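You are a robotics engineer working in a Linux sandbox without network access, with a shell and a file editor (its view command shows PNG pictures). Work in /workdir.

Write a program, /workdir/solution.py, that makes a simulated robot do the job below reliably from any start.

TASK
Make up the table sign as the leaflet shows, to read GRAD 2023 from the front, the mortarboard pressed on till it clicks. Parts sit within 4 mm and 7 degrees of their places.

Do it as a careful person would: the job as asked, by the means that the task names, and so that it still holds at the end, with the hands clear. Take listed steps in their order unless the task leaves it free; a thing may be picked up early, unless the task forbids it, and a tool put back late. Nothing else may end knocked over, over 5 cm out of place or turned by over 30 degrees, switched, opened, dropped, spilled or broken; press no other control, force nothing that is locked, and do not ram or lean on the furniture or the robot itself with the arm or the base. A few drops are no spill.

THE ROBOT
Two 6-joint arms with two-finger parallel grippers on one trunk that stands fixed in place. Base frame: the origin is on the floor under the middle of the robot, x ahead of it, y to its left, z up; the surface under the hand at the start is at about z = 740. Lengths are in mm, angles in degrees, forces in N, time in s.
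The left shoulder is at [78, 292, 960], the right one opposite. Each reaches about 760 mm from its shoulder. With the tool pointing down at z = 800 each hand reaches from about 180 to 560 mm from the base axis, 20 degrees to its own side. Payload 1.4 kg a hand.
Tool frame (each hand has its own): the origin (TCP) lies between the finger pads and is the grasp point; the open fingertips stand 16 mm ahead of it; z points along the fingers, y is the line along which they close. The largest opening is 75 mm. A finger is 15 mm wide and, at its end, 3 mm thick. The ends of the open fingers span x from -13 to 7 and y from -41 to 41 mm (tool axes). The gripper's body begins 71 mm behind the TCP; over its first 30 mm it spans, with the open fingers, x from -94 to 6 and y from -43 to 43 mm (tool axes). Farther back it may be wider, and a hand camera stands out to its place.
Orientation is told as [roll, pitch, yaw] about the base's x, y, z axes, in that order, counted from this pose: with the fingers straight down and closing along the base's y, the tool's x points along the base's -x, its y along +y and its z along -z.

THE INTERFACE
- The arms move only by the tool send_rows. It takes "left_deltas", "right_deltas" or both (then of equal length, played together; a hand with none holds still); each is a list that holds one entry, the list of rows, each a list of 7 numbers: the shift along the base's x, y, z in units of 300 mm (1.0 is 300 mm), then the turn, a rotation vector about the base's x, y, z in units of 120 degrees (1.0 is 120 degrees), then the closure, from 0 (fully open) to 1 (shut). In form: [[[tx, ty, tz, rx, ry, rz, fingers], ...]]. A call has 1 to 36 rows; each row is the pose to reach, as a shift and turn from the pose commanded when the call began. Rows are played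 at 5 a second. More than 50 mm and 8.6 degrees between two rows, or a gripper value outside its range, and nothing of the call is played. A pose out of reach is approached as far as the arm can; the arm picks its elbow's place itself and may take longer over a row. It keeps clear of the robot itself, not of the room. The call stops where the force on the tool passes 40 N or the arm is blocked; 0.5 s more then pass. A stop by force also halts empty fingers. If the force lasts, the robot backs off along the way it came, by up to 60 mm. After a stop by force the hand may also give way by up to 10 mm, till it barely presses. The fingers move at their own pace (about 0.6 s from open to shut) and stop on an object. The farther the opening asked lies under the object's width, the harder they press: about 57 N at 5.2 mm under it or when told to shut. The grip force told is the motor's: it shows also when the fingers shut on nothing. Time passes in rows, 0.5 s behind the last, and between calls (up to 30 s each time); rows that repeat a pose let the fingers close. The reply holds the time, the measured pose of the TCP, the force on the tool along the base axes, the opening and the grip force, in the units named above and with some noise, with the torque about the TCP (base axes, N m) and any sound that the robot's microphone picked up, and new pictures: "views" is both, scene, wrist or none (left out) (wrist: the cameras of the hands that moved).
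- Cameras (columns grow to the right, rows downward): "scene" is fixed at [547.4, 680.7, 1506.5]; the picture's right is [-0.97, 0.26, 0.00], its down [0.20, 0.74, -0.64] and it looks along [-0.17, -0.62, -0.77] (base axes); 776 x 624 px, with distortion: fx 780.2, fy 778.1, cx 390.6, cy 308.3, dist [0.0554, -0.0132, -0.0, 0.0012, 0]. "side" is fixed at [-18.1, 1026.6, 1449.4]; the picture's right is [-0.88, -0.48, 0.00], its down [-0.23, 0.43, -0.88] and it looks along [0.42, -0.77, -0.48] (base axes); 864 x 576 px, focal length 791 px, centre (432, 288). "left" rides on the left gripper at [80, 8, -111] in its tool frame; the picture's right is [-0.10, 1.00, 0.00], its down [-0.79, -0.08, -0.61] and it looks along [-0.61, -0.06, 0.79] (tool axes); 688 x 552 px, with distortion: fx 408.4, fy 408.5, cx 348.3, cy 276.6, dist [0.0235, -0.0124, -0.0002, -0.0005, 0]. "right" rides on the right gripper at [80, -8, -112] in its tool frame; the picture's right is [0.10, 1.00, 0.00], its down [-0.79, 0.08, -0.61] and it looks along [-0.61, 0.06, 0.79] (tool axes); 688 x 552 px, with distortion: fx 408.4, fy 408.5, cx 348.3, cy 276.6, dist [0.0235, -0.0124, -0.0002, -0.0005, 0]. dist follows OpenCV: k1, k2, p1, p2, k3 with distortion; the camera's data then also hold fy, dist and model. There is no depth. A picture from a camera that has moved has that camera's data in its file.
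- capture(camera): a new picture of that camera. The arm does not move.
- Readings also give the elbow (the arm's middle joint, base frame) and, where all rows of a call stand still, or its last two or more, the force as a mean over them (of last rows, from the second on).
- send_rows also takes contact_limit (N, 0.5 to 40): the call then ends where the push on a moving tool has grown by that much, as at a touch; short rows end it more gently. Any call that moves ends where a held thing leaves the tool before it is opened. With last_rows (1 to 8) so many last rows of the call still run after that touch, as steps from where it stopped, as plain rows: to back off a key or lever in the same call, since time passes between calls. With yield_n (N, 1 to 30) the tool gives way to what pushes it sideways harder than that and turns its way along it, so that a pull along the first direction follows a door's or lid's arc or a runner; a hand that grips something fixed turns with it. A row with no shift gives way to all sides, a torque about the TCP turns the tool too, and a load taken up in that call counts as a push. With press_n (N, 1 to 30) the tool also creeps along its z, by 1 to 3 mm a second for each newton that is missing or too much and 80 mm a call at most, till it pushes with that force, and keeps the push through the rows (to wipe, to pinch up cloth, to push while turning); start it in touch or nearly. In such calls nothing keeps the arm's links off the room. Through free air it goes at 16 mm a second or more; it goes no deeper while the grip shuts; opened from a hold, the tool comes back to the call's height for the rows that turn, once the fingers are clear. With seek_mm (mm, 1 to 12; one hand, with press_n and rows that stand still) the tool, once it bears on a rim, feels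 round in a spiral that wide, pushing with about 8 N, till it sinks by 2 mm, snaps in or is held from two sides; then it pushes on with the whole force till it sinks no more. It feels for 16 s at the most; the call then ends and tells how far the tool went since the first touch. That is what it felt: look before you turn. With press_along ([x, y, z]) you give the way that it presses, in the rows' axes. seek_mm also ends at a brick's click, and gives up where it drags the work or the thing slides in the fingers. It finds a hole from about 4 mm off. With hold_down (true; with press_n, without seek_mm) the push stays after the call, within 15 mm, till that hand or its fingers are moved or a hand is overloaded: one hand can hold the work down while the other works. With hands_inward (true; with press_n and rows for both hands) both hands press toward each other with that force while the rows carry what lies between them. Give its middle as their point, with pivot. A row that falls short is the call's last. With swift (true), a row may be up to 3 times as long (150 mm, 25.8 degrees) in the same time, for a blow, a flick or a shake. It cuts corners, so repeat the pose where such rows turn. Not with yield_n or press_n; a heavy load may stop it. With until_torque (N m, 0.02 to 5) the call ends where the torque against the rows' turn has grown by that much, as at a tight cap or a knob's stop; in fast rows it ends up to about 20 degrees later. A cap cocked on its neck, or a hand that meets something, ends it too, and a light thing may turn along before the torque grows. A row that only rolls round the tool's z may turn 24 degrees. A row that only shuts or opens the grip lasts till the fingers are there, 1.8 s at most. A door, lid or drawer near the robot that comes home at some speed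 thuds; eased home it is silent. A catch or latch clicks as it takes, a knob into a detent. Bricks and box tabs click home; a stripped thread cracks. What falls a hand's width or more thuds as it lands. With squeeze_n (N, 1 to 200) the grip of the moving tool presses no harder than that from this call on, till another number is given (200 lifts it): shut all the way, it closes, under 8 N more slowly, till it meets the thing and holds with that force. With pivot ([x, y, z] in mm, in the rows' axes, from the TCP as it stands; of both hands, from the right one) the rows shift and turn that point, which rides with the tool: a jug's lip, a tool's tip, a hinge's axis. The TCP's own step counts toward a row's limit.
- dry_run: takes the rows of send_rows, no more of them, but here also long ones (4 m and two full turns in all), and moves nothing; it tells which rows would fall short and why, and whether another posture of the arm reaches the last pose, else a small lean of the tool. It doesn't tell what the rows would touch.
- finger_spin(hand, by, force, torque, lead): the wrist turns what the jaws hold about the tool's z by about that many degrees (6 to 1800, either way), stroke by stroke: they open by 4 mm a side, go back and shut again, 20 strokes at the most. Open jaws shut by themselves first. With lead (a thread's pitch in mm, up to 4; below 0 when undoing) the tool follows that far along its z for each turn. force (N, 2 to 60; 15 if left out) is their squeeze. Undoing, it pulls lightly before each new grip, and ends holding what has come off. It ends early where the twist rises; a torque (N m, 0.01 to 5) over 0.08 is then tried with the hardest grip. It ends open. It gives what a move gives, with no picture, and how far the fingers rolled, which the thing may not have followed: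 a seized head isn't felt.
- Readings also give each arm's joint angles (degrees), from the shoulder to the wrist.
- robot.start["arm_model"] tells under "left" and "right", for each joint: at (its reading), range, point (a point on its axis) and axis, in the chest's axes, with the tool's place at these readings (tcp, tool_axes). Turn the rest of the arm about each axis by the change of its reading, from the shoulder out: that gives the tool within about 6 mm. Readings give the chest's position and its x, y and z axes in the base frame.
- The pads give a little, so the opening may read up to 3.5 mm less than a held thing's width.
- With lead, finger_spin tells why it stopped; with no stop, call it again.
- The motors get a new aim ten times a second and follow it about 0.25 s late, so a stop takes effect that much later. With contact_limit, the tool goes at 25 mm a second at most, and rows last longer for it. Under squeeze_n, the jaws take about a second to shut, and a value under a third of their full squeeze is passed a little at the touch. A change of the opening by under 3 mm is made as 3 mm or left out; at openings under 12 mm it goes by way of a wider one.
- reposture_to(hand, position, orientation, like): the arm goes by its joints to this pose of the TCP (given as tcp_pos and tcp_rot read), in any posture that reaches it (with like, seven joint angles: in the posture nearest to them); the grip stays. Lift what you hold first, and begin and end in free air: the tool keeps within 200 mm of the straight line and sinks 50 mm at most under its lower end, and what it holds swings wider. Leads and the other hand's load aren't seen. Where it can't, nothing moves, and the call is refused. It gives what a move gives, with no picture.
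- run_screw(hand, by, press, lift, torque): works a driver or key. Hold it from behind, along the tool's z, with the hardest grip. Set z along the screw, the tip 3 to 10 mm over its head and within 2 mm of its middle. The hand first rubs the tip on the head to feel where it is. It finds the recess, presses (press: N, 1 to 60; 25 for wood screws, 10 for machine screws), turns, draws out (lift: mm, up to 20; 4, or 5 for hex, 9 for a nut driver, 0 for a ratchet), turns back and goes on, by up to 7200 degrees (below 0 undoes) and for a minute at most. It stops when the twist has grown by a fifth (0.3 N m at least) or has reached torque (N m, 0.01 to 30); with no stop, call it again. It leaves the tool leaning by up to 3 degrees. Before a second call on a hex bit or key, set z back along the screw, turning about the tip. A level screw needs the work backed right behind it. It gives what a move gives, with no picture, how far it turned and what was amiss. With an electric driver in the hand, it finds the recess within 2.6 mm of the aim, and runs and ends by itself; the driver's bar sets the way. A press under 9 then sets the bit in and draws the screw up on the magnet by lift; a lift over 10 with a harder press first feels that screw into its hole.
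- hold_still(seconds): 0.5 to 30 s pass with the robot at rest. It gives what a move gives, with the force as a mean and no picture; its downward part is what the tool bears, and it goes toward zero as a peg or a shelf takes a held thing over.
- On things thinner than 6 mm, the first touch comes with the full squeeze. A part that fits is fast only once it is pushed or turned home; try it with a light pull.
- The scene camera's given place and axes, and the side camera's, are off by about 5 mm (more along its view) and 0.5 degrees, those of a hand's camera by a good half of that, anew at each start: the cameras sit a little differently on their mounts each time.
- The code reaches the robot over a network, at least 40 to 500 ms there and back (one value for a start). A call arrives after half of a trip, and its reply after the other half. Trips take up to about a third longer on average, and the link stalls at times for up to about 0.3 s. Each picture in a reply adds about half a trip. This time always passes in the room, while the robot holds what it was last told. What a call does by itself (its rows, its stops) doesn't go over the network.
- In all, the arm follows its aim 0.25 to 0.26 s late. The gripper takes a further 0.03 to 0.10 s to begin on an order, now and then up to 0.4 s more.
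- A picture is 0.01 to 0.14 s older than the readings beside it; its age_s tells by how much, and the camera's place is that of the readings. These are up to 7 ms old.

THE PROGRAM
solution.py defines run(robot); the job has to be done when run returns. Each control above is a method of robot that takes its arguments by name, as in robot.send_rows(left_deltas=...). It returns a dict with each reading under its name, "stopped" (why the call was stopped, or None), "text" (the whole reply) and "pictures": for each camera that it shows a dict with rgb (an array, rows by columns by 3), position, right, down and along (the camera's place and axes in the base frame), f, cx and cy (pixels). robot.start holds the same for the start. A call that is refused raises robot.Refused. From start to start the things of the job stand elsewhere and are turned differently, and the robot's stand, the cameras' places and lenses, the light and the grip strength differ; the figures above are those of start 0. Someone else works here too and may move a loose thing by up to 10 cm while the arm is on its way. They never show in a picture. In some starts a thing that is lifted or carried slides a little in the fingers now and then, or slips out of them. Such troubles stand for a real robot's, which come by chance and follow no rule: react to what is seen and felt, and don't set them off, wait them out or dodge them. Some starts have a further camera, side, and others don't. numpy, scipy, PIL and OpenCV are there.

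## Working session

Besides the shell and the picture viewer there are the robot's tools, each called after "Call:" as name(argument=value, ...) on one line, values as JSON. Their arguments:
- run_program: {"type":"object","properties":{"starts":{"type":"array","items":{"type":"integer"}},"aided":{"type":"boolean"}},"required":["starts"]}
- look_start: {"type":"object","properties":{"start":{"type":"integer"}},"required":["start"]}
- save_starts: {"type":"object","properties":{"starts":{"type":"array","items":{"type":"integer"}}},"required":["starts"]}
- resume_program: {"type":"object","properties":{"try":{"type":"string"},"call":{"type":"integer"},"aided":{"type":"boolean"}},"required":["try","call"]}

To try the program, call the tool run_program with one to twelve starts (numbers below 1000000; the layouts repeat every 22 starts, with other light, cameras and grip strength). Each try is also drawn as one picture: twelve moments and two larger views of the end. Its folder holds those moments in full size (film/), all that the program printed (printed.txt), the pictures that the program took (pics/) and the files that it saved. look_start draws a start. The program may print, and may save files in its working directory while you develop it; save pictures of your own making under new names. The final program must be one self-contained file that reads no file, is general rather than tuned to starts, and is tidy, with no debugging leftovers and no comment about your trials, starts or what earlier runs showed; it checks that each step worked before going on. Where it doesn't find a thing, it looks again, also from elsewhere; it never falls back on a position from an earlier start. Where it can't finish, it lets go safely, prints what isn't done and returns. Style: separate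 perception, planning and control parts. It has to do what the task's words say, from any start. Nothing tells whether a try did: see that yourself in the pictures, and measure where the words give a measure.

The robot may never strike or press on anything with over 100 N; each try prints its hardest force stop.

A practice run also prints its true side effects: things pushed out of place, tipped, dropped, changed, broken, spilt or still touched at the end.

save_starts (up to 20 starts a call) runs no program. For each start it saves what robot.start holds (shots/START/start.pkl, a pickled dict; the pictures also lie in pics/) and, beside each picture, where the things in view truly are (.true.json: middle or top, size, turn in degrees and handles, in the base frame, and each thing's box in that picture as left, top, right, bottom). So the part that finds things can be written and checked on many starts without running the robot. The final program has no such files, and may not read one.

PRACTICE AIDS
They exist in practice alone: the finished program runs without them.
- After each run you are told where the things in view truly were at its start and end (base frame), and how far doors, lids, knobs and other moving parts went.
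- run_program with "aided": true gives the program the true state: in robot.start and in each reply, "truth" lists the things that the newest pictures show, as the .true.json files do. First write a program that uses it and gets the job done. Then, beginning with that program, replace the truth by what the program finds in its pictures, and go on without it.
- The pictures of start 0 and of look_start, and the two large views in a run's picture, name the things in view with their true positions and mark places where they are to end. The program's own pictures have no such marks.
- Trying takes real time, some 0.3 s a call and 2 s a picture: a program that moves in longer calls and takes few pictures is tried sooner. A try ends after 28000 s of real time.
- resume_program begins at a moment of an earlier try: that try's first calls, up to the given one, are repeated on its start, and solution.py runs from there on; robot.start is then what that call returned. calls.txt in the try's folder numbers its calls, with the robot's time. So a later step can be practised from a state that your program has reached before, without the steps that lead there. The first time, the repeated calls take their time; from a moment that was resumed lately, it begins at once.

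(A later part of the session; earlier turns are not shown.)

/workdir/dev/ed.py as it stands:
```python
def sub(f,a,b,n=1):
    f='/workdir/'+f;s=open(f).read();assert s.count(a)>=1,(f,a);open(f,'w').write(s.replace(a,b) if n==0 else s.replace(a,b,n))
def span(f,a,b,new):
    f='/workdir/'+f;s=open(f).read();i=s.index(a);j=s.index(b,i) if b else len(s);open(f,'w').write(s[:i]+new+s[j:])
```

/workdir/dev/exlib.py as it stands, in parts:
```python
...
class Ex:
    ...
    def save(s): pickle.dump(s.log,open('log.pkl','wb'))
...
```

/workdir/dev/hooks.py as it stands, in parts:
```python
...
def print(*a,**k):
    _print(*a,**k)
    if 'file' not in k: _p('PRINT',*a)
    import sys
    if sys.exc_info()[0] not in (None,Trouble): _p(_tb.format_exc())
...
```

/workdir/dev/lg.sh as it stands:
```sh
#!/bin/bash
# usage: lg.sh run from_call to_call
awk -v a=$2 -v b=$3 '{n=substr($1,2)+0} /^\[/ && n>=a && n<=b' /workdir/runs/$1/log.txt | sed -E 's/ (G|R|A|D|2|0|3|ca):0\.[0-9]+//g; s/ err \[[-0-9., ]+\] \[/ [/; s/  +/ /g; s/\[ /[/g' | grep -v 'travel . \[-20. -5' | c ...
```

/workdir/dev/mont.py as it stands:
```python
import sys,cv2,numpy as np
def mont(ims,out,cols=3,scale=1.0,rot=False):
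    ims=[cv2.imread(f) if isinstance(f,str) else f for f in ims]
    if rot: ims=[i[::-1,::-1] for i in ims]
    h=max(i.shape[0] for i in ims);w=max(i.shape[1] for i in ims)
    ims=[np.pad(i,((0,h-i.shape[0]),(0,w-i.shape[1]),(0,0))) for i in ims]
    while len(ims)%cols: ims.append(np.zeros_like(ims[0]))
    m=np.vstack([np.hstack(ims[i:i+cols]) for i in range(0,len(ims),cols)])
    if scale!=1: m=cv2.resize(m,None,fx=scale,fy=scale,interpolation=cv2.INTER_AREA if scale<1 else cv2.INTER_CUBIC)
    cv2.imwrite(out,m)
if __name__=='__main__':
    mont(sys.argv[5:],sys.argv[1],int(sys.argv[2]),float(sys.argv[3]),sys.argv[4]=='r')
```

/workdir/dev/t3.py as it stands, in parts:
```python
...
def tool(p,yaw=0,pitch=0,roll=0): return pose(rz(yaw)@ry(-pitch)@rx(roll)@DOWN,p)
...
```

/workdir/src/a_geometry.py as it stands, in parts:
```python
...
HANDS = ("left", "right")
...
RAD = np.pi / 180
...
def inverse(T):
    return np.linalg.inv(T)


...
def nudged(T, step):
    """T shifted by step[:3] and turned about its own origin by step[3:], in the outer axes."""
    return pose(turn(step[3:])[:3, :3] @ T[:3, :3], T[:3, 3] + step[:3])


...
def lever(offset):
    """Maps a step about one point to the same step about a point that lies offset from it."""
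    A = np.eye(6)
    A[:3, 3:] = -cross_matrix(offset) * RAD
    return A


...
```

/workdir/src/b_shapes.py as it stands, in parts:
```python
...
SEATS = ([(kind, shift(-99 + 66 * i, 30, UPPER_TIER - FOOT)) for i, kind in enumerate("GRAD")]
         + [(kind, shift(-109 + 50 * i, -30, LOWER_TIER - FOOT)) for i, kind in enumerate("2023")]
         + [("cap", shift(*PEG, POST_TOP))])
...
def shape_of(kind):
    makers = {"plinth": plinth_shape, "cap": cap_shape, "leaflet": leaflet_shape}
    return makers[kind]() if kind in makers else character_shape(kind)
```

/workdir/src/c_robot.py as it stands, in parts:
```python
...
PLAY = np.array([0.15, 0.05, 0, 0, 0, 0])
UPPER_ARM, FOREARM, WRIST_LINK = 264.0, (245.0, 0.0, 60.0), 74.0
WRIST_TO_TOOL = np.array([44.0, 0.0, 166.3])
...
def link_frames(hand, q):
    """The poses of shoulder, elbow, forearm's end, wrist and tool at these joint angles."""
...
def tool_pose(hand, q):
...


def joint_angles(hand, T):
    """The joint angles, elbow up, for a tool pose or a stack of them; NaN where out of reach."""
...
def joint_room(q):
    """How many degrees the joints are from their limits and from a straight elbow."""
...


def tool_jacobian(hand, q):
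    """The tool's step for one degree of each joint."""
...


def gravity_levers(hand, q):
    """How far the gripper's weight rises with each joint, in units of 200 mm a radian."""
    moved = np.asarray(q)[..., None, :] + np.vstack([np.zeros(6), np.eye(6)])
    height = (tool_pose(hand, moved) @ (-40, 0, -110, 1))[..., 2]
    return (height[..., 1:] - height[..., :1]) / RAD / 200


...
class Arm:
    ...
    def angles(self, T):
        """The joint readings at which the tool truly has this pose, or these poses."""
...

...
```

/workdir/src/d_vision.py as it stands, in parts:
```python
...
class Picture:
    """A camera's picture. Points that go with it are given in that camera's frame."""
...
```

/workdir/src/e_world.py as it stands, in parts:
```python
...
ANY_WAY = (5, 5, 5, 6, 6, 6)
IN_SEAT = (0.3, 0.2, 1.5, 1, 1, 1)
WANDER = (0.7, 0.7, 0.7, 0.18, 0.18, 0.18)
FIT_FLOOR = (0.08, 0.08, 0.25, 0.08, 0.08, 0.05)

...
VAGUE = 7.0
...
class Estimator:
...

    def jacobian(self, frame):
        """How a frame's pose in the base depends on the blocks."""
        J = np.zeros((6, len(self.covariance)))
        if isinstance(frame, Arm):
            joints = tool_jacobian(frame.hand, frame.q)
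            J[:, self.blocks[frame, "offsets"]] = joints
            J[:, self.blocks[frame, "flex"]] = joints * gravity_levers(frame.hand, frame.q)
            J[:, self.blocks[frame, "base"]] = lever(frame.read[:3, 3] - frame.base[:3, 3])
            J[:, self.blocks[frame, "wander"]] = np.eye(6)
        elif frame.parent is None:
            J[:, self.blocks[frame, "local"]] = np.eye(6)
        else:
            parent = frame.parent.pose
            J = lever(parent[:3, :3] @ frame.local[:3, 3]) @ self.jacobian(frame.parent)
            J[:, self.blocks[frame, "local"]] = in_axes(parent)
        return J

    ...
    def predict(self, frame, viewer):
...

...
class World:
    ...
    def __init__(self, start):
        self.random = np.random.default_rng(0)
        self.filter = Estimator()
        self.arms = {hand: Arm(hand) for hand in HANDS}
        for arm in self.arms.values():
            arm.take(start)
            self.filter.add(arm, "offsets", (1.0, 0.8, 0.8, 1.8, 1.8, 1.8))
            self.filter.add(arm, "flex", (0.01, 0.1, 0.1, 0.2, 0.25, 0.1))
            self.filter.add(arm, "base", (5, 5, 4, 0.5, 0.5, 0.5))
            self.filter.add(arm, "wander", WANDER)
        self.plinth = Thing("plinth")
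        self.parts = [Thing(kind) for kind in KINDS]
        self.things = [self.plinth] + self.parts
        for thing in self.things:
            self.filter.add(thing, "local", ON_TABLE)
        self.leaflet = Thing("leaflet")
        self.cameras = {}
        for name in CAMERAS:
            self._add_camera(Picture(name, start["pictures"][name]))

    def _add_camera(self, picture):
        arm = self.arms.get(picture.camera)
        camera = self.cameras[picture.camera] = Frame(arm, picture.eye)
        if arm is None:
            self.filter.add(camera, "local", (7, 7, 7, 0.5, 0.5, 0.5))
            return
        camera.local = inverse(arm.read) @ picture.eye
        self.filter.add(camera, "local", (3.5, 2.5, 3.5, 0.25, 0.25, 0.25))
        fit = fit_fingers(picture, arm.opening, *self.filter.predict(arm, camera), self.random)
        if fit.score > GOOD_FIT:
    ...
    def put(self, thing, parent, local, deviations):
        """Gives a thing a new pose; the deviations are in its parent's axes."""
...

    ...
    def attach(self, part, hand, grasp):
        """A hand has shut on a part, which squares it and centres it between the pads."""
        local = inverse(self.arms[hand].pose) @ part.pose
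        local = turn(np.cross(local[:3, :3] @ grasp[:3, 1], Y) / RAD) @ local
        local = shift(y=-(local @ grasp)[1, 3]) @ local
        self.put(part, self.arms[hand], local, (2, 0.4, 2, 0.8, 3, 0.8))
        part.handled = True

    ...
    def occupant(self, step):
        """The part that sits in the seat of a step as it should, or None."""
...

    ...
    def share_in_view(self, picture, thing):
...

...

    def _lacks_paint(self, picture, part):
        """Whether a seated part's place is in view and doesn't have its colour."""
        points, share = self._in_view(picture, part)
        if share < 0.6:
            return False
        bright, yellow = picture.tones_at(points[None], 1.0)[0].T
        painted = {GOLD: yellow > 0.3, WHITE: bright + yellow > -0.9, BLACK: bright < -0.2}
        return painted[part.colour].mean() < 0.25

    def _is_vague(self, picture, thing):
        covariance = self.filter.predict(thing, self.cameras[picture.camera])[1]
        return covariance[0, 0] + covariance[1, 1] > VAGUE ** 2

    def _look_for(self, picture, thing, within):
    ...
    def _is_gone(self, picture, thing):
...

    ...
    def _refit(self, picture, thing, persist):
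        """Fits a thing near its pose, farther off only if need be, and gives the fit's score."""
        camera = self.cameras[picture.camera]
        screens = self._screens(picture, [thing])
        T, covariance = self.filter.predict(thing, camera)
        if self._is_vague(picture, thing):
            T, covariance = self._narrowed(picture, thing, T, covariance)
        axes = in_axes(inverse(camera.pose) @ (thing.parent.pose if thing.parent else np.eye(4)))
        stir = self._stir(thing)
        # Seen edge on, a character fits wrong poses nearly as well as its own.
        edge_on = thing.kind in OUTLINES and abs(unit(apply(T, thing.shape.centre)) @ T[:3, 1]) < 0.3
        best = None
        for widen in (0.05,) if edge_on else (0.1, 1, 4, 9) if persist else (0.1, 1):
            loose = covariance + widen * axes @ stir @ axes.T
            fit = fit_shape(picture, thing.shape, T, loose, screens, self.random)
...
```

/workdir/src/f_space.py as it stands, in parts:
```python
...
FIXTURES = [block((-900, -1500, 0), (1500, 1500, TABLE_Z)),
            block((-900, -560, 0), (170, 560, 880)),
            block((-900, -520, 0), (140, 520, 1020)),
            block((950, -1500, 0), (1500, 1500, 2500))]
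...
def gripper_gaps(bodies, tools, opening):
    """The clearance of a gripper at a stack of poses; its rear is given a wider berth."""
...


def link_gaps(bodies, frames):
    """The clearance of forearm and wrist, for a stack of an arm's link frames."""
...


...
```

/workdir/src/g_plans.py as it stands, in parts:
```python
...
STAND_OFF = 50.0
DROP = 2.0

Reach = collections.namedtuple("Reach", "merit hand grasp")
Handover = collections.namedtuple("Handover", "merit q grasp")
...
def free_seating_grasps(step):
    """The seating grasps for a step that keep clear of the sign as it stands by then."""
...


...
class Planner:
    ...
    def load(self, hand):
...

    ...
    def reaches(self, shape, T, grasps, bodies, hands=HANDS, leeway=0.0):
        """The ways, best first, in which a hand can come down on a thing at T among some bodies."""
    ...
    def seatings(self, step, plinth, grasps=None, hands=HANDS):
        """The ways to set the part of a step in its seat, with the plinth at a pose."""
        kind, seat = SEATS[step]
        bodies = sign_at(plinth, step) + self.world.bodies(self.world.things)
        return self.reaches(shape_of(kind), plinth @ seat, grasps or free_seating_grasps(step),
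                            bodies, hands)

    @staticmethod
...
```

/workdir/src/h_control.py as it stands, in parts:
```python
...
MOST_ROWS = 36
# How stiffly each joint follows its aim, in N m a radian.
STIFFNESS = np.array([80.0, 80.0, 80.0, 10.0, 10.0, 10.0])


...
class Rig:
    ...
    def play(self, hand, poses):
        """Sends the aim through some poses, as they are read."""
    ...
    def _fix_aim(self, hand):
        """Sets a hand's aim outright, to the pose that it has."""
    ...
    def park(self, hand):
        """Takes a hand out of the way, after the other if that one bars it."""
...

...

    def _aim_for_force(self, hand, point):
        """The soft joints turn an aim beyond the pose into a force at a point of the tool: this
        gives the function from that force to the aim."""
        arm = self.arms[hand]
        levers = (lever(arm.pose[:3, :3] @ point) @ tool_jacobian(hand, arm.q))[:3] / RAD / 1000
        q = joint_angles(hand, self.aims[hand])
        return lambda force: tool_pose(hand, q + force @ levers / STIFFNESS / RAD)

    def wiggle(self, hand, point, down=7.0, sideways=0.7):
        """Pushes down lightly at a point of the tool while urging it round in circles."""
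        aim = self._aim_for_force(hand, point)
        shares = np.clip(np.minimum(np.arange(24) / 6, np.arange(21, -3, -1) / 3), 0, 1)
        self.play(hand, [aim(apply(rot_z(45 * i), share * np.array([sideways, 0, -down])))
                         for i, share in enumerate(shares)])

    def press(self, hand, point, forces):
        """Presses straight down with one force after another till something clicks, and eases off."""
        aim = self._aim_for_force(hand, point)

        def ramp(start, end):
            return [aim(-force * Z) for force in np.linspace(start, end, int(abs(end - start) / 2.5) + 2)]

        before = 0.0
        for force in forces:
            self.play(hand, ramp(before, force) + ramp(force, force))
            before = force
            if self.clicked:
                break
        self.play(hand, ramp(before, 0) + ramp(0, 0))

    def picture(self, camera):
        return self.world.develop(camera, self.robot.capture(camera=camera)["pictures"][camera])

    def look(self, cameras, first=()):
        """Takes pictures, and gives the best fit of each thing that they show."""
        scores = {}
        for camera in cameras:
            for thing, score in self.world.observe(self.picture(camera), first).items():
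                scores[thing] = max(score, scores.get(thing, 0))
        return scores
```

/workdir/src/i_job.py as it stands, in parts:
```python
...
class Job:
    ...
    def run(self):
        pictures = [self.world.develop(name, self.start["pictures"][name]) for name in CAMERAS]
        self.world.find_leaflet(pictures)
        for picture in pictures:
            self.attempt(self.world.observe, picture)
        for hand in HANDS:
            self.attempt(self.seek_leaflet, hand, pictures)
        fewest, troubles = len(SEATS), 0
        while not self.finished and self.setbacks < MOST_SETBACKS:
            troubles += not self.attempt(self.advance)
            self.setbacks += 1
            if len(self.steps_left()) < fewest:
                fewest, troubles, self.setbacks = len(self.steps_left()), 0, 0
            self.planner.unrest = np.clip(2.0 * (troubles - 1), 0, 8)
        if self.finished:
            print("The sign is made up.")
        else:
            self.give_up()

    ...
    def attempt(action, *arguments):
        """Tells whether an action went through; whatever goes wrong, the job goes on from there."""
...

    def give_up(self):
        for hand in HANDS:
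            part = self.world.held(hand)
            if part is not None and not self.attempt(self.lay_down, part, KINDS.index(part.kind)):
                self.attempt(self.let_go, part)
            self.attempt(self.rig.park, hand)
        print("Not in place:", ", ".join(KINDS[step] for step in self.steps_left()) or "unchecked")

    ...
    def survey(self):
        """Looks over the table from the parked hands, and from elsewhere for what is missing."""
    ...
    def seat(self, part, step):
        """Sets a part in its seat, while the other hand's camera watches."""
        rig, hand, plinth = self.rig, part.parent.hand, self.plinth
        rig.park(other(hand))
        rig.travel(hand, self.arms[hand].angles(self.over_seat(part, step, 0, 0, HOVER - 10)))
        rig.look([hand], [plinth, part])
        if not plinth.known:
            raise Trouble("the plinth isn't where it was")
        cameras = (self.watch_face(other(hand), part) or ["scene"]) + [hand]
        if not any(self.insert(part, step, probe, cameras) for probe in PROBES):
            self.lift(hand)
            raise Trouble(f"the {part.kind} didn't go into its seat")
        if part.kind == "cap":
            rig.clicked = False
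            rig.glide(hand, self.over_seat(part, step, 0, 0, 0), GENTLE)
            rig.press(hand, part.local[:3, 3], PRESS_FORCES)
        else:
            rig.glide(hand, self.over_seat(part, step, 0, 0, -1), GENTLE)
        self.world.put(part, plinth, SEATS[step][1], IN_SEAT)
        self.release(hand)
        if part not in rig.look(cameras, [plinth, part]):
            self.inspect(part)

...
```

```bash
cd /workdir && cat > /tmp/t.py <<'E'
exec(open('/workdir/dev/lib.py').read())
for f in sorted(_g.glob('runs/0[12]*/moves.pkl')):
    M=pickle.load(open(f,'rb'))
    for i,(n,k,r,a) in enumerate(M):
        if 'snap' in str(r.get('heard')) and n=='send_rows':
            h='right' if 'right_deltas' in k else 'left'
            rows=np.array(k[h+'_deltas'][0]);aim=nudged(a[h],np.r_[rows[-1,:3]*300,rows[-1,3:6]*120]);q=joint_angles(h,aim)
            fr=link_frames(h,q[None])
            print(f[5:-10],h,r['heard'],'F',r[h+'_force'],'prev',M[i-1][2][h+'_force'][2],'tcp',r[h+'_tcp_pos'],'aim',aim[:3,3].round(),q.round(),'gaps',link_gaps(FIXTURES[1:],fr),gripper_gaps(FIXTURES[1:],fr[-1],54))
E
python3 /tmp/t.py; dev/lg.sh 022_start141 598 625 200
```

```text
012_start1 right snap F [-3.1, -4.6, 22.5] prev 19.4 tcp [345.0, 35.0, 801.9] aim [343.  33. 748.] [ 51.  52.  83.  39.  83. -38.] gaps [60.] [60.]
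013_start4 right snap F [0.0, 0.8, 15.7] prev 10.9 tcp [248.2, 26.0, 805.8] aim [231.  -3. 771.] [ 60.  35. 109.  34.  81. -43.] gaps [28.32] [-8.13]
015_start0 left snap F [-1.8, 0.9, 20.4] prev 17.0 tcp [463.1, 99.7, 801.8] aim [424. 119. 743.] [ 26.  55.  80.  46.  85. -17.] gaps [60.] [60.]
015_start2 left snap F [-1.4, 2.7, 20.7] prev 17.7 tcp [384.7, -70.8, 802.7] aim [340. -47. 724.] [ 58.  65.  65.  61.  92. -95.] gaps [60.] [60.]
016_start49 left snap F [1.5, -0.7, 16.7] prev 13.0 tcp [304.1, 108.9, 804.0] aim [297. 125. 776.] [ 31.  29. 118.  38.  94.  69.] gaps [60.] [39.13]
016_start50 right snap F [-2.0, -1.4, 16.6] prev 11.4 tcp [509.6, -87.5, 798.1] aim [ 479. -114.  735.] [ 17.  64.  64.  58.  57. -82.] gaps [60.] [60.]
016_start51 right snap F [-0.1, -0.6, 21.5] prev 18.0 tcp [341.2, -65.6, 803.1] aim [330. -67. 756.] [ 43.  46.  93.  46.  85. -36.] gaps [60.] [60.]
017_start52 right snap F [-1.4, -2.3, 17.1] prev 12.3 tcp [403.0, -0.4, 804.6] aim [353. -45. 748.] [ 40.  39. 108.  18.  88.  -2.] gaps [60.] [60.]
017_start54 right snap F [-1.8, 0.6, 16.9] prev 13.2 tcp [349.6, -49.2, 804.5] aim [337. -55. 766.] [ 45.  46.  91.  48.  87. -40.] gaps [60.] [60.]
017_start55 left snap F [-0.8, 2.1, 16.3] prev 11.9 tcp [358.1, -69.6, 804.7] aim [331. -45. 752.] [  56.   57.   73.   59.   86. -101.] gaps [60.] [59.98]
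017_start58 right snap F [0.9, 1.6, 19.9] prev 15.1 tcp [312.7, 87.7, 804.8] aim [289.  46. 742.] [55. 56. 78. 46. 92. 19.] gaps [60.] [19.33]
017_start59 left snap F [-0.4, -0.8, 21.2] prev 17.4 tcp [347.8, -62.2, 806.1] aim [310. -28. 741.] [ 57.  55.  81.  55.  86. -97.] gaps [54.24] [38.75]
017_start60 right snap F [-1.7, -0.3, 19.6] prev 15.9 tcp [324.2, 64.9, 806.5] aim [298.  22. 748.] [53. 51. 86. 42. 94. 26.] gaps [60.] [15.87]
017_start61 right snap F [-0.7, 0.3, 17.5] prev 12.5 tcp [272.5, 178.8, 808.8] aim [254. 130. 742.] [66. 60. 68. 43. 89. -3.] gaps [16.73] [17.96]
017_start63 right snap F [-1.5, -3.5, 16.7] prev 12.9 tcp [364.0, 114.4, 803.0] aim [337.  82. 740.] [ 54.  66.  57.  56. 101.  44.] gaps [60.] [39.05]
021_start47 left snap F [-1.1, 0.7, 17.5] prev 13.6 tcp [338.2, 80.7, 806.4] aim [332.  98. 771.] [ 31.  38. 104.  44.  93.  68.] gaps [60.] [60.]
022_start111 left snap F [0.4, 0.4, 19.2] prev 16.3 tcp [315.1, 198.3, 803.2] aim [295. 216. 778.] [ 14.  21. 131.  30.  93.  47.] gaps [60.] [29.91]
022_start117 right snap F [-0.5, -2.0, 16.9] prev 12.4 tcp [340.9, -65.0, 805.2] aim [332. -66. 769.] [ 43.  44.  94.  47.  86. -36.] gaps [60.] [60.]
022_start118 right snap F [-0.2, -0.8, 20.2] prev 16.4 tcp [345.3, -74.8, 801.4] aim [ 281. -124.  754.] [ 39.  24. 133.  12.  95.  13.] gaps [55.48] [-14.71]
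022_start125 left snap F [0.5, 1.5, 16.5] prev 11.6 tcp [353.3, -60.8, 806.7] aim [324. -35. 753.] [ 57.  54.  79.  56.  88. -97.] gaps [57.74] [49.7]
022_start130 left snap F [0.5, -1.4, 20.1] prev 16.9 tcp [307.4, 112.1, 803.2] aim [286. 140. 771.] [ 30.  26. 124.  33.  95.  69.] gaps [60.] [25.28]
022_start141 right snap F [-2.9, -0.6, 17.3] prev 14.1 tcp [349.3, -124.0, 808.9] aim [ 293. -160.  768.] [ 34.  15. 143.   4.  99.  17.] gaps [41.04] [-20.39]
022_start150 left snap F [-5.4, 5.6, 19.7] prev 16.3 tcp [399.4, -0.9, 803.4] aim [375.  23. 743.] [  40.   58.   74.   61.   71. -100.] gaps [60.] [60.]
022_start153 left snap F [0.5, -1.1, 21.4] prev 16.4 tcp [363.6, -66.8, 802.5] aim [325. -32. 734.] [ 56.  59.  75.  57.  86. -91.] gaps [60.] [54.42]
022_start156 left snap F [0.4, 0.3, 21.9] prev 16.4 tcp [390.9, -19.3, 802.8] aim [336.  25. 735.] [ 49.  47.  96.  34. 111.  48.] gaps [60.] [25.66]
022_start157 left snap F [-1.4, 0.2, 16.7] prev 12.2 tcp [316.3, 83.0, 802.9] aim [302.  99. 773.] [ 37.  32. 113.  40. 100.  74.] gaps [60.] [31.98]
[598 1140] glide r 11.4 err [0.1 -0.6 0.8 -0.1 -0.1 -0.2] F [-0.6 0.2 1.5] w 53.0
[599 1142] glide r 5.3 err [0.4 0. 1.6 0. -0. -0.1] F [-1.4 -0.6 4.5] w 53.0
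[601 1146] !! send_rows None ['heard: snap']
[601 1146] PRINT Trouble: the right arm didn't get there: right hand out of reach, approached as far as the arm can
[601 1146] SEAT cap 8
[605 1158] travel r [34. 4. 135. 8. 101. 17.] [340.6 -139.4 843.7]
[606 1158] pic 235 right pl*:0.87 ca*:0.72 capseat[0.3 -2.2 40.6 -0.9 -0.2 0.4] 0.2s
[606 1158] WATCH_FACE left cap
[607 1163] travel l [24. 14. 98. 37. 56. -32.] [401.7 67.9 968.3]
[607 1163] INSERT cap 8 
[608 1163] pic 236 left pl*:0.88 ca*:0.66 capseat[0.1 -2.1 40.5 -0.8 -0.2 0.5] 0.2s
[609 1163] pic 237 right pl*:0.87 ca*:0.77 capseat[0.3 -2.1 40.5 -0.9 -0.2 0.5] 0.1s
[610 1166] glide r 21.2 err [0.4 0.1 -0.8 0.2 -0. -0.1] F [-0.1 0.3 1.5] w 53.0
[611 1166] pic 238 right pl*:0.92 ca*:0.73 capseat[-0.4 0.2 18.7 0.4 0.2 0. ] 0.1s
[612 1168] glide r 14.2 err [0.1 -0.2 0.9 0.1 -0.1 -0.2] F [-0.5 0.3 1.5] w 53.0
[613 1170] glide r 5.4 err [0.1 -0. 1.8 0. 0. 0.1] F [-0.3 -0.3 3.2] w 53.0
[615 1174] !! send_rows None []
[615 1174] PRINT Trouble: the right arm didn't get there: right hand out of reach, approached as far as the arm can
[615 1174] SEAT cap 8
[619 1182] travel r [34. 4. 135. 8. 101. 18.] [340.6 -138.1 845.7]
[620 1182] pic 239 right pl*:0.86 ca*:0.76 capseat[0.4 -1.5 42. -0.9 -0.1 0.2] 0.1s
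[620 1182] WATCH_FACE left cap
[621 1187] travel l [31. 15. 93. 49. 60. -79.] [390.4 44.2 965.9]
[621 1187] INSERT cap 8 
[622 1187] pic 240 left pl*:0.92 ca*:0.77 capseat[0.5 -2.5 42.4 -4.8 -3.9 0.1] 0.2s
[623 1187] pic 241 right pl*:0.87 ca*:0.67 capseat[0.2 -1.2 42.4 -0.8 -0.5 -0.1] 0.2s
[624 1190] glide r 23.0 err [-0. -0.3 0.9 -0.1 -0.1 -0. ] F [-0.8 1. 0.5] w 53.0
[625 1190] pic 242 right pl*:0.91 ca*:0.81 capseat[-0. -0.3 20.5 -0. 0.1 0.2] 0.1s
```

```bash
cd /workdir && cp -r src /tmp/src_022 && cat > /tmp/e.py <<'E'
exec(open('/workdir/dev/ed.py').read())
f='src/e_world.py'
sub(f,'''    def jacobian(self, frame):
        """How a frame's''','''    def save(self):
        return self.covariance.copy(), {key: getattr(*key) for key in self.blocks}

    def restore(self, saved):
        covariance, values = saved
        self.covariance = covariance.copy()
        for key, value in values.items():
            setattr(*key, value)

    def jacobian(self, frame):
        """How a frame's''')
sub(f,'''            self._add_camera(Picture(name, start["pictures"][name]))

''','''            self._add_camera(Picture(name, start["pictures"][name]))
        self.prior = self.filter.save()

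    def start_afresh(self):
        """Forgets the errors of arms and cameras, and the places of the things on the table."""
        carried = [(part, part.parent, part.local) for part in self.parts if part.parent]
        self.filter.restore(self.prior)
        for part, parent, local in carried:
            self.put(part, parent, local, IN_SEAT if parent is self.plinth else IN_HAND)

''')
sub(f,'''IN_SEAT = (0.3, 0.2, 1.5, 1, 1, 1)
''','''IN_SEAT = (0.3, 0.2, 1.5, 1, 1, 1)
IN_HAND = (2, 0.4, 2, 0.8, 3, 0.8)
''')
sub(f,'local, (2, 0.4, 2, 0.8, 3, 0.8))','local, IN_HAND)')
sub(f,'''        scores = {}
        seated = [self.occupant(step) for step in range(len(SEATS))]
        others = [thing for thing in self.things if thing.known and thing not in [*seated, *first]]
        # Things in full view go first: a piece of a thing is easily taken for another piece.
        others.sort(key=lambda thing: self.share_in_view(picture, thing) < 0.8)
        for thing in [*first, *others]:
            share = self.share_in_view(picture, thing) if thing.known else 0
            least = 0.12 if thing in first or thing is self.plinth else 0.5
            if share < least or (share < 0.8 and thing in others and self._is_vague(picture, thing)):
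                continue
''','''        self._take_bearings(picture)
        scores = {}
        seated = [self.occupant(step) for step in range(len(SEATS))]
        others = [thing for thing in self.things if thing.known and thing not in [*seated, *first]]
        # Things in full view go first: a piece of a thing is easily taken for another piece.
        others.sort(key=lambda thing: (self.share_in_view(picture, thing) < 0.8,
                                       self._vagueness(picture, thing)))
        for thing in [*first, *others]:
            share = self.share_in_view(picture, thing) if thing.known else 0
            least = 0.12 if thing in first or thing is self.plinth else 0.5
            if share < least or (thing in others and self._vagueness(picture, thing) > VAGUE):
                continue
''')
span(f,'''    def _lacks_paint(self''','''    def _lacks_paint(self''','') if False else None
sub(f,'''    def _lacks_paint(self, picture, part):''','''    def _take_bearings(self, picture):
        """While a camera's pose is vague, one thing is easily taken for another. Each is fitted
        in turn, and the fit is kept that the rest of the picture bears out best."""
        things = [thing for thing in self.things if thing.known and not isinstance(thing.parent, Arm)]
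        shares = {thing: self.share_in_view(picture, thing) for thing in things
                  if self._vagueness(picture, thing) > VAGUE}
        before = best = self.filter.save()
        most = 0.0
        for anchor in sorted(shares, key=shares.get, reverse=True):
            score = shares[anchor] > 0.4 and self._refit(picture, anchor, False)
            if score:
                votes = [-1 if self._is_gone(picture, thing) else 1 for thing in things
                         if thing is not anchor and self.share_in_view(picture, thing) > 0.6]
                support = sum(votes) + 4 * (score - 0.68)
                if support > most:
                    most, best = support, self.filter.save()
                self.filter.restore(before)
                if len(votes) > 1 and min(votes) > 0:
                    break
        self.filter.restore(best)

    def _lacks_paint(self, picture, part):''')
sub(f,'''    def _is_vague(self, picture, thing):
        covariance = self.filter.predict(thing, self.cameras[picture.camera])[1]
        return covariance[0, 0] + covariance[1, 1] > VAGUE ** 2
''','''    def _vagueness(self, picture, thing):
        """How far a thing may lie beside its place as the camera sees it."""
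        covariance = self.filter.predict(thing, self.cameras[picture.camera])[1]
        return np.sqrt(covariance[0, 0] + covariance[1, 1])
''')
sub(f,'''        if self._is_vague(picture, thing):
            T, covariance''','''        if self._vagueness(picture, thing) > VAGUE:
            T, covariance''')

f='src/c_robot.py'
sub(f,'''UPPER_ARM, FOREARM''','''# How stiffly each joint follows its aim, in N m a radian.
STIFFNESS = np.array([80.0, 80.0, 80.0, 10.0, 10.0, 10.0])
UPPER_ARM, FOREARM''')
sub(f,'''def gravity_levers(hand, q):''','''def joint_leads(hand, q, point, force):
    """How far the soft joints have to aim beyond q to exert a force at a point of the tool."""
    levers = (lever(tool_pose(hand, q)[:3, :3] @ point) @ tool_jacobian(hand, q))[:3] / RAD / 1000
    return force @ levers / STIFFNESS / RAD


def gravity_levers(hand, q):''')
f='src/h_control.py'
sub(f,'''# How stiffly each joint follows its aim, in N m a radian.
STIFFNESS = np.array([80.0, 80.0, 80.0, 10.0, 10.0, 10.0])
''','')
span(f,'''    def _aim_for_force(''','''    def wiggle(''','''    def _aim_for_force(self, hand, point):
        """The function from a force at a point of the tool to the aim that exerts it."""
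        q, aim = self.arms[hand].q, joint_angles(hand, self.aims[hand])
        return lambda force: tool_pose(hand, aim + joint_leads(hand, q, point, force))

''')
span(f,'''    def press(''','''    def picture(''','''    def press(self, hand, point, forces):
        """Presses straight down with one force after another till something clicks; eases off."""
        aim = self._aim_for_force(hand, point)

        def ramp(start, end):
            count = int(abs(end - start) / 2.5) + 2
            return [aim(-force * Z) for force in np.linspace(start, end, count)]

        self.clicked = False
        try:
            for before, force in zip((0, *forces), forces):
                self.play(hand, ramp(before, force) + ramp(force, force))
                if self.clicked:
                    break
            self.play(hand, ramp(force, 0) + ramp(0, 0))
        except Trouble:
            self._fix_aim(hand)
            if not self.clicked:
                raise

''')
f='src/g_plans.py'
sub(f,'''        return self.reaches(shape_of(kind), plinth @ seat, grasps or free_seating_grasps(step),
                            bodies, hands)
''','''        found = self.reaches(shape_of(kind), plinth @ seat, grasps or free_seating_grasps(step),
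                             bodies, hands)
        return [reach for reach in found if kind != "cap" or self._can_press(reach, plinth @ seat)]

    def _can_press(self, reach, T):
        """Whether the aim that presses a part at T home keeps to the joints' range and off the
        robot's body."""
        hand, grasp = reach.hand, reach.grasp
        q = self.arms[hand].angles(T @ grasp.local)
        q = q + joint_leads(hand, q, inverse(grasp.local)[:3, 3], -FIRM_PUSH * Z)
        return (joint_room(q) > 0
                and gripper_gaps(FIXTURES[1:], tool_pose(hand, q[None]), grasp.width)[0] > -8)
''')
sub(f,'''DROP = 2.0
''','''DROP = 2.0
FIRM_PUSH = 25.0
''')
f='src/i_job.py'
sub(f,'''            rig.clicked = False
''','')
sub(f,'''            troubles += not self.attempt(self.advance)
''','''            if not self.attempt(self.advance):
                troubles += 1
                if troubles % 4 == 3:
                    self.attempt(self.start_afresh)
''')
sub(f,'''    def give_up(self):''','''    def start_afresh(self):
        """Trouble that keeps coming may lie in what has been learnt, so that is learnt anew."""
        for hand in HANDS:
            self.rig.park(hand)
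        self.world.start_afresh()
        self.survey()

    def give_up(self):''')
E
python3 /tmp/e.py && python3 dev/t_find.py 65 129
```

```text
65 4s True s0 l3(0.64) r6(0.75) worst 6   capdz 0.4 2
129 4s True s0 l5(0.58) r2(0.86) worst 7   capdz 0.2 2
```

```bash
cd /workdir && python3 - <<'E'
exec(open('/workdir/dev/ed.py').read())
sub('dev/t_find.py',"    dz=''\n","""    for p in pics[1:]:
        for t in w.things:
            if t.known and w.share_in_view(p,t)>0.7:
                if w._vagueness(p,t)>VAGUE: msg+=f' {p.camera[0]}-vague:{t.kind}'
                elif w._is_gone(p,t): msg+=f' {p.camera[0]}-GONE:{t.kind}'
    dz=''
""")
E
ls shots | sort -n > /tmp/all; (python3 dev/t_find.py $(awk 'NR%2' /tmp/all) > /tmp/f1 2>&1 &  python3 dev/t_find.py $(awk 'NR%2==0' /tmp/all) > /tmp/f2 2>&1; wait); cat /tmp/f1 /tmp/f2 | sort -n | sed 's/capdz.*//; s/True//'
```

```text
0 4s  s0 l6(0.79) r4(0.88) worst 4   
1 4s  s0 l8(0.82) r4(0.94) worst 6   
2 7s  s0 l3 r3 worst 5  plinth:- G:- A:-  
3 5s  s0 l0 r7(0.66) worst 20  0:20/1!!!  
4 4s  s0 l7(0.82) r2 worst 8   
5 6s  s0 l3 r2(0.90) worst 7   
6 6s  s0 l5(0.78) r7(0.73) worst 6   
7 5s  s0 l3(0.74) r8(0.74) worst 9   
8 4s  s0 l5(0.88) r7(0.71) worst 9   
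9 4s  s0 l4(0.71) r6(0.77) worst 5   
10 4s False s0 l0 r4(0.84) worst 3   
11 7s  s0 l2(0.74) r4(0.70) worst 7   
12 5s  s0 l4(0.82) r3(0.80) worst 5   
13 6s  s0 l5(0.81) r5(0.80) worst 5   
14 5s  s0 l5(0.75) r5(0.75) worst 5   
15 4s  s0 l6(0.82) r3(0.81) worst 6   
16 7s False s0 l2 r3 worst 3  plinth:- A:- D:-  
17 5s  s0 l5(0.82) r2(0.90) worst 3  cap:-  
18 4s  s0 l2(0.71) r5(0.72) worst 9   
19 6s False s0 l4(0.73) r3(0.85) worst 3  D:-  
20 6s  s0 l6(0.80) r6(0.73) worst 3   
21 4s  s0 l8(0.74) r3(0.74) worst 8   
22 4s  s0 l7(0.59) r4(0.85) worst 6   
23 5s  s0 l7(0.85) r4(0.87) worst 4   
24 7s  s0 l6(0.80) r1(0.79) worst 8   
25 5s  s0 l2 r4(0.78) worst 3   
26 5s  s0 l7(0.79) r1 worst 4   
27 5s  s0 l7(0.67) r4(0.92) worst 5   
28 5s  s0 l6(0.80) r7(0.72) worst 3   
29 4s  s0 l3 r5(0.84) worst 9   
30 4s  s0 l6(0.78) r7(0.77) worst 7   
31 4s  s0 l2(0.81) r6(0.73) worst 5   
32 4s  s0 l6(0.85) r4(0.86) worst 5   
33 6s  s0 l5(0.72) r2(0.77) worst 7  cap:-  
34 5s  s0 l5 r3 worst 4  plinth:-  
35 5s  s0 l4(0.80) r6(0.69) worst 5   
36 4s  s0 l5(0.78) r4(0.76) worst 2   
37 8s  s0 l5(0.76) r3(0.81) worst 3  A:- 2:- l-GONE:cap  
38 6s  s0 l5 r4 worst 9  plinth:- l-GONE:A l-GONE:cap  
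39 5s  s0 l6(0.75) r4(0.87) worst 3  cap:-  
62 5s  s0 l2(0.78) r3(0.66) worst 4   
64 4s  s0 l7(0.78) r5(0.85) worst 5   
65 5s  s0 l3(0.64) r6(0.75) worst 6   
100 6s  s0 l5(0.77) r7(0.78) worst 5   
101 4s  s0 l2(0.80) r6(0.69) worst 3  A:-  
102 4s  s0 l6(0.80) r4(0.79) worst 9   
103 6s  s0 l5(0.84) r6(0.76) worst 1   
104 6s  s0 l4(0.84) r6(0.76) worst 5   
105 5s  s0 l7(0.81) r3(0.91) worst 5   
106 5s False s0 l6(0.83) r4(0.71) worst 6   
107 4s  s0 l4(0.91) r7(0.80) worst 7   
108 4s  s0 l7(0.77) r5(0.88) worst 6   
109 5s  s0 l6(0.89) r3(0.74) worst 11  2:-  
110 9s  s0 l6(0.72) r3(0.87) worst 4  A:-  
111 6s  s0 l6 r3 worst 4  plinth:-  
112 6s  s0 l4(0.80) r4(0.78) worst 4  D:-  
113 4s  s0 l5(0.78) r4(0.65) worst 5   
114 6s False s0 l6(0.68) r2 worst 6   
115 6s  s0 l5(0.77) r6(0.80) worst 6   
116 8s  s0 l3(0.79) r8(0.76) worst 7   
117 5s  s0 l3 r2 worst 4  plinth:- A:-  
118 6s False s0 l3(0.92) r4(0.75) worst 2   
119 5s  s0 l2(0.77) r6(0.80) worst 8   
120 4s  s0 l0 r4(0.87) worst 3   
121 5s  s0 l5(0.80) r3(0.75) worst 2   
122 4s  s0 l6(0.78) r4(0.79) worst 2   
123 5s  s0 l0 r5(0.69) worst 7  R:- r-vague:0  
124 5s  s0 l6(0.75) r3(0.83) worst 4   
125 5s  s0 l4 r2 worst 5  plinth:- 2:- l-GONE:cap  
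126 5s  s0 l2(0.72) r6(0.81) worst 7   
127 5s  s0 l6(0.80) r3 worst 6   
128 6s False s0 l5(0.84) r3(0.74) worst 3   
129 4s  s0 l5(0.58) r2(0.86) worst 7   
130 4s False s0 l7(0.75) r5(0.86) worst 8   
131 5s  s0 l6(0.85) r3(0.68) worst 7   
132 8s  s0 l5(0.77) r4(0.88) worst 4  A:-  
133 7s  s0 l3 r4(0.95) worst 8   
134 6s  s0 l4(0.73) r2(0.81) worst 4   
135 4s  s0 l2 r6(0.71) worst 2   
136 4s  s0 l1 r2 worst 7   
137 4s  s0 l6(0.67) r4(0.91) worst 7   
138 5s  s0 l5(0.75) r8(0.74) worst 3  r-GONE:plinth  
139 4s  s0 l2 r8(0.70) worst 6   
140 5s  s0 l5(0.81) r7(0.69) worst 6   
141 7s  s0 l3 r5 worst 11  plinth:-  
142 4s  s0 l0 r5(0.85) worst 8   
143 6s  s0 l5(0.73) r3(0.72) worst 8  A:-  
144 4s  s0 l6(0.74) r3(0.81) worst 6   
145 6s  s0 l0 r5(0.72) worst 8   
146 5s  s0 l5(0.70) r6(0.64) worst 5   
147 8s  s0 l7(0.76) r3(0.75) worst 4  A:-  
148 7s  s0 l1 r4 worst 8  plinth:- l-GONE:A  
149 7s  s0 l8(0.77) r2(0.91) worst 4   
150 6s  s0 l1 r3 worst 4  plinth:-  
151 6s  s0 l3(0.79) r7(0.82) worst 2   
152 5s  s0 l7(0.74) r6(0.79) worst 8   
153 5s False s0 l7(0.84) r3(0.78) worst 9   
154 7s  s0 l7(0.71) r3(0.88) worst 3  A:-  
155 5s False s0 l5(0.65) r4(0.94) worst 2   
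156 6s  s0 l3 r4 worst 5  plinth:- l-GONE:A  
157 7s False s0 l5(0.73) r3(0.75) worst 5   
```

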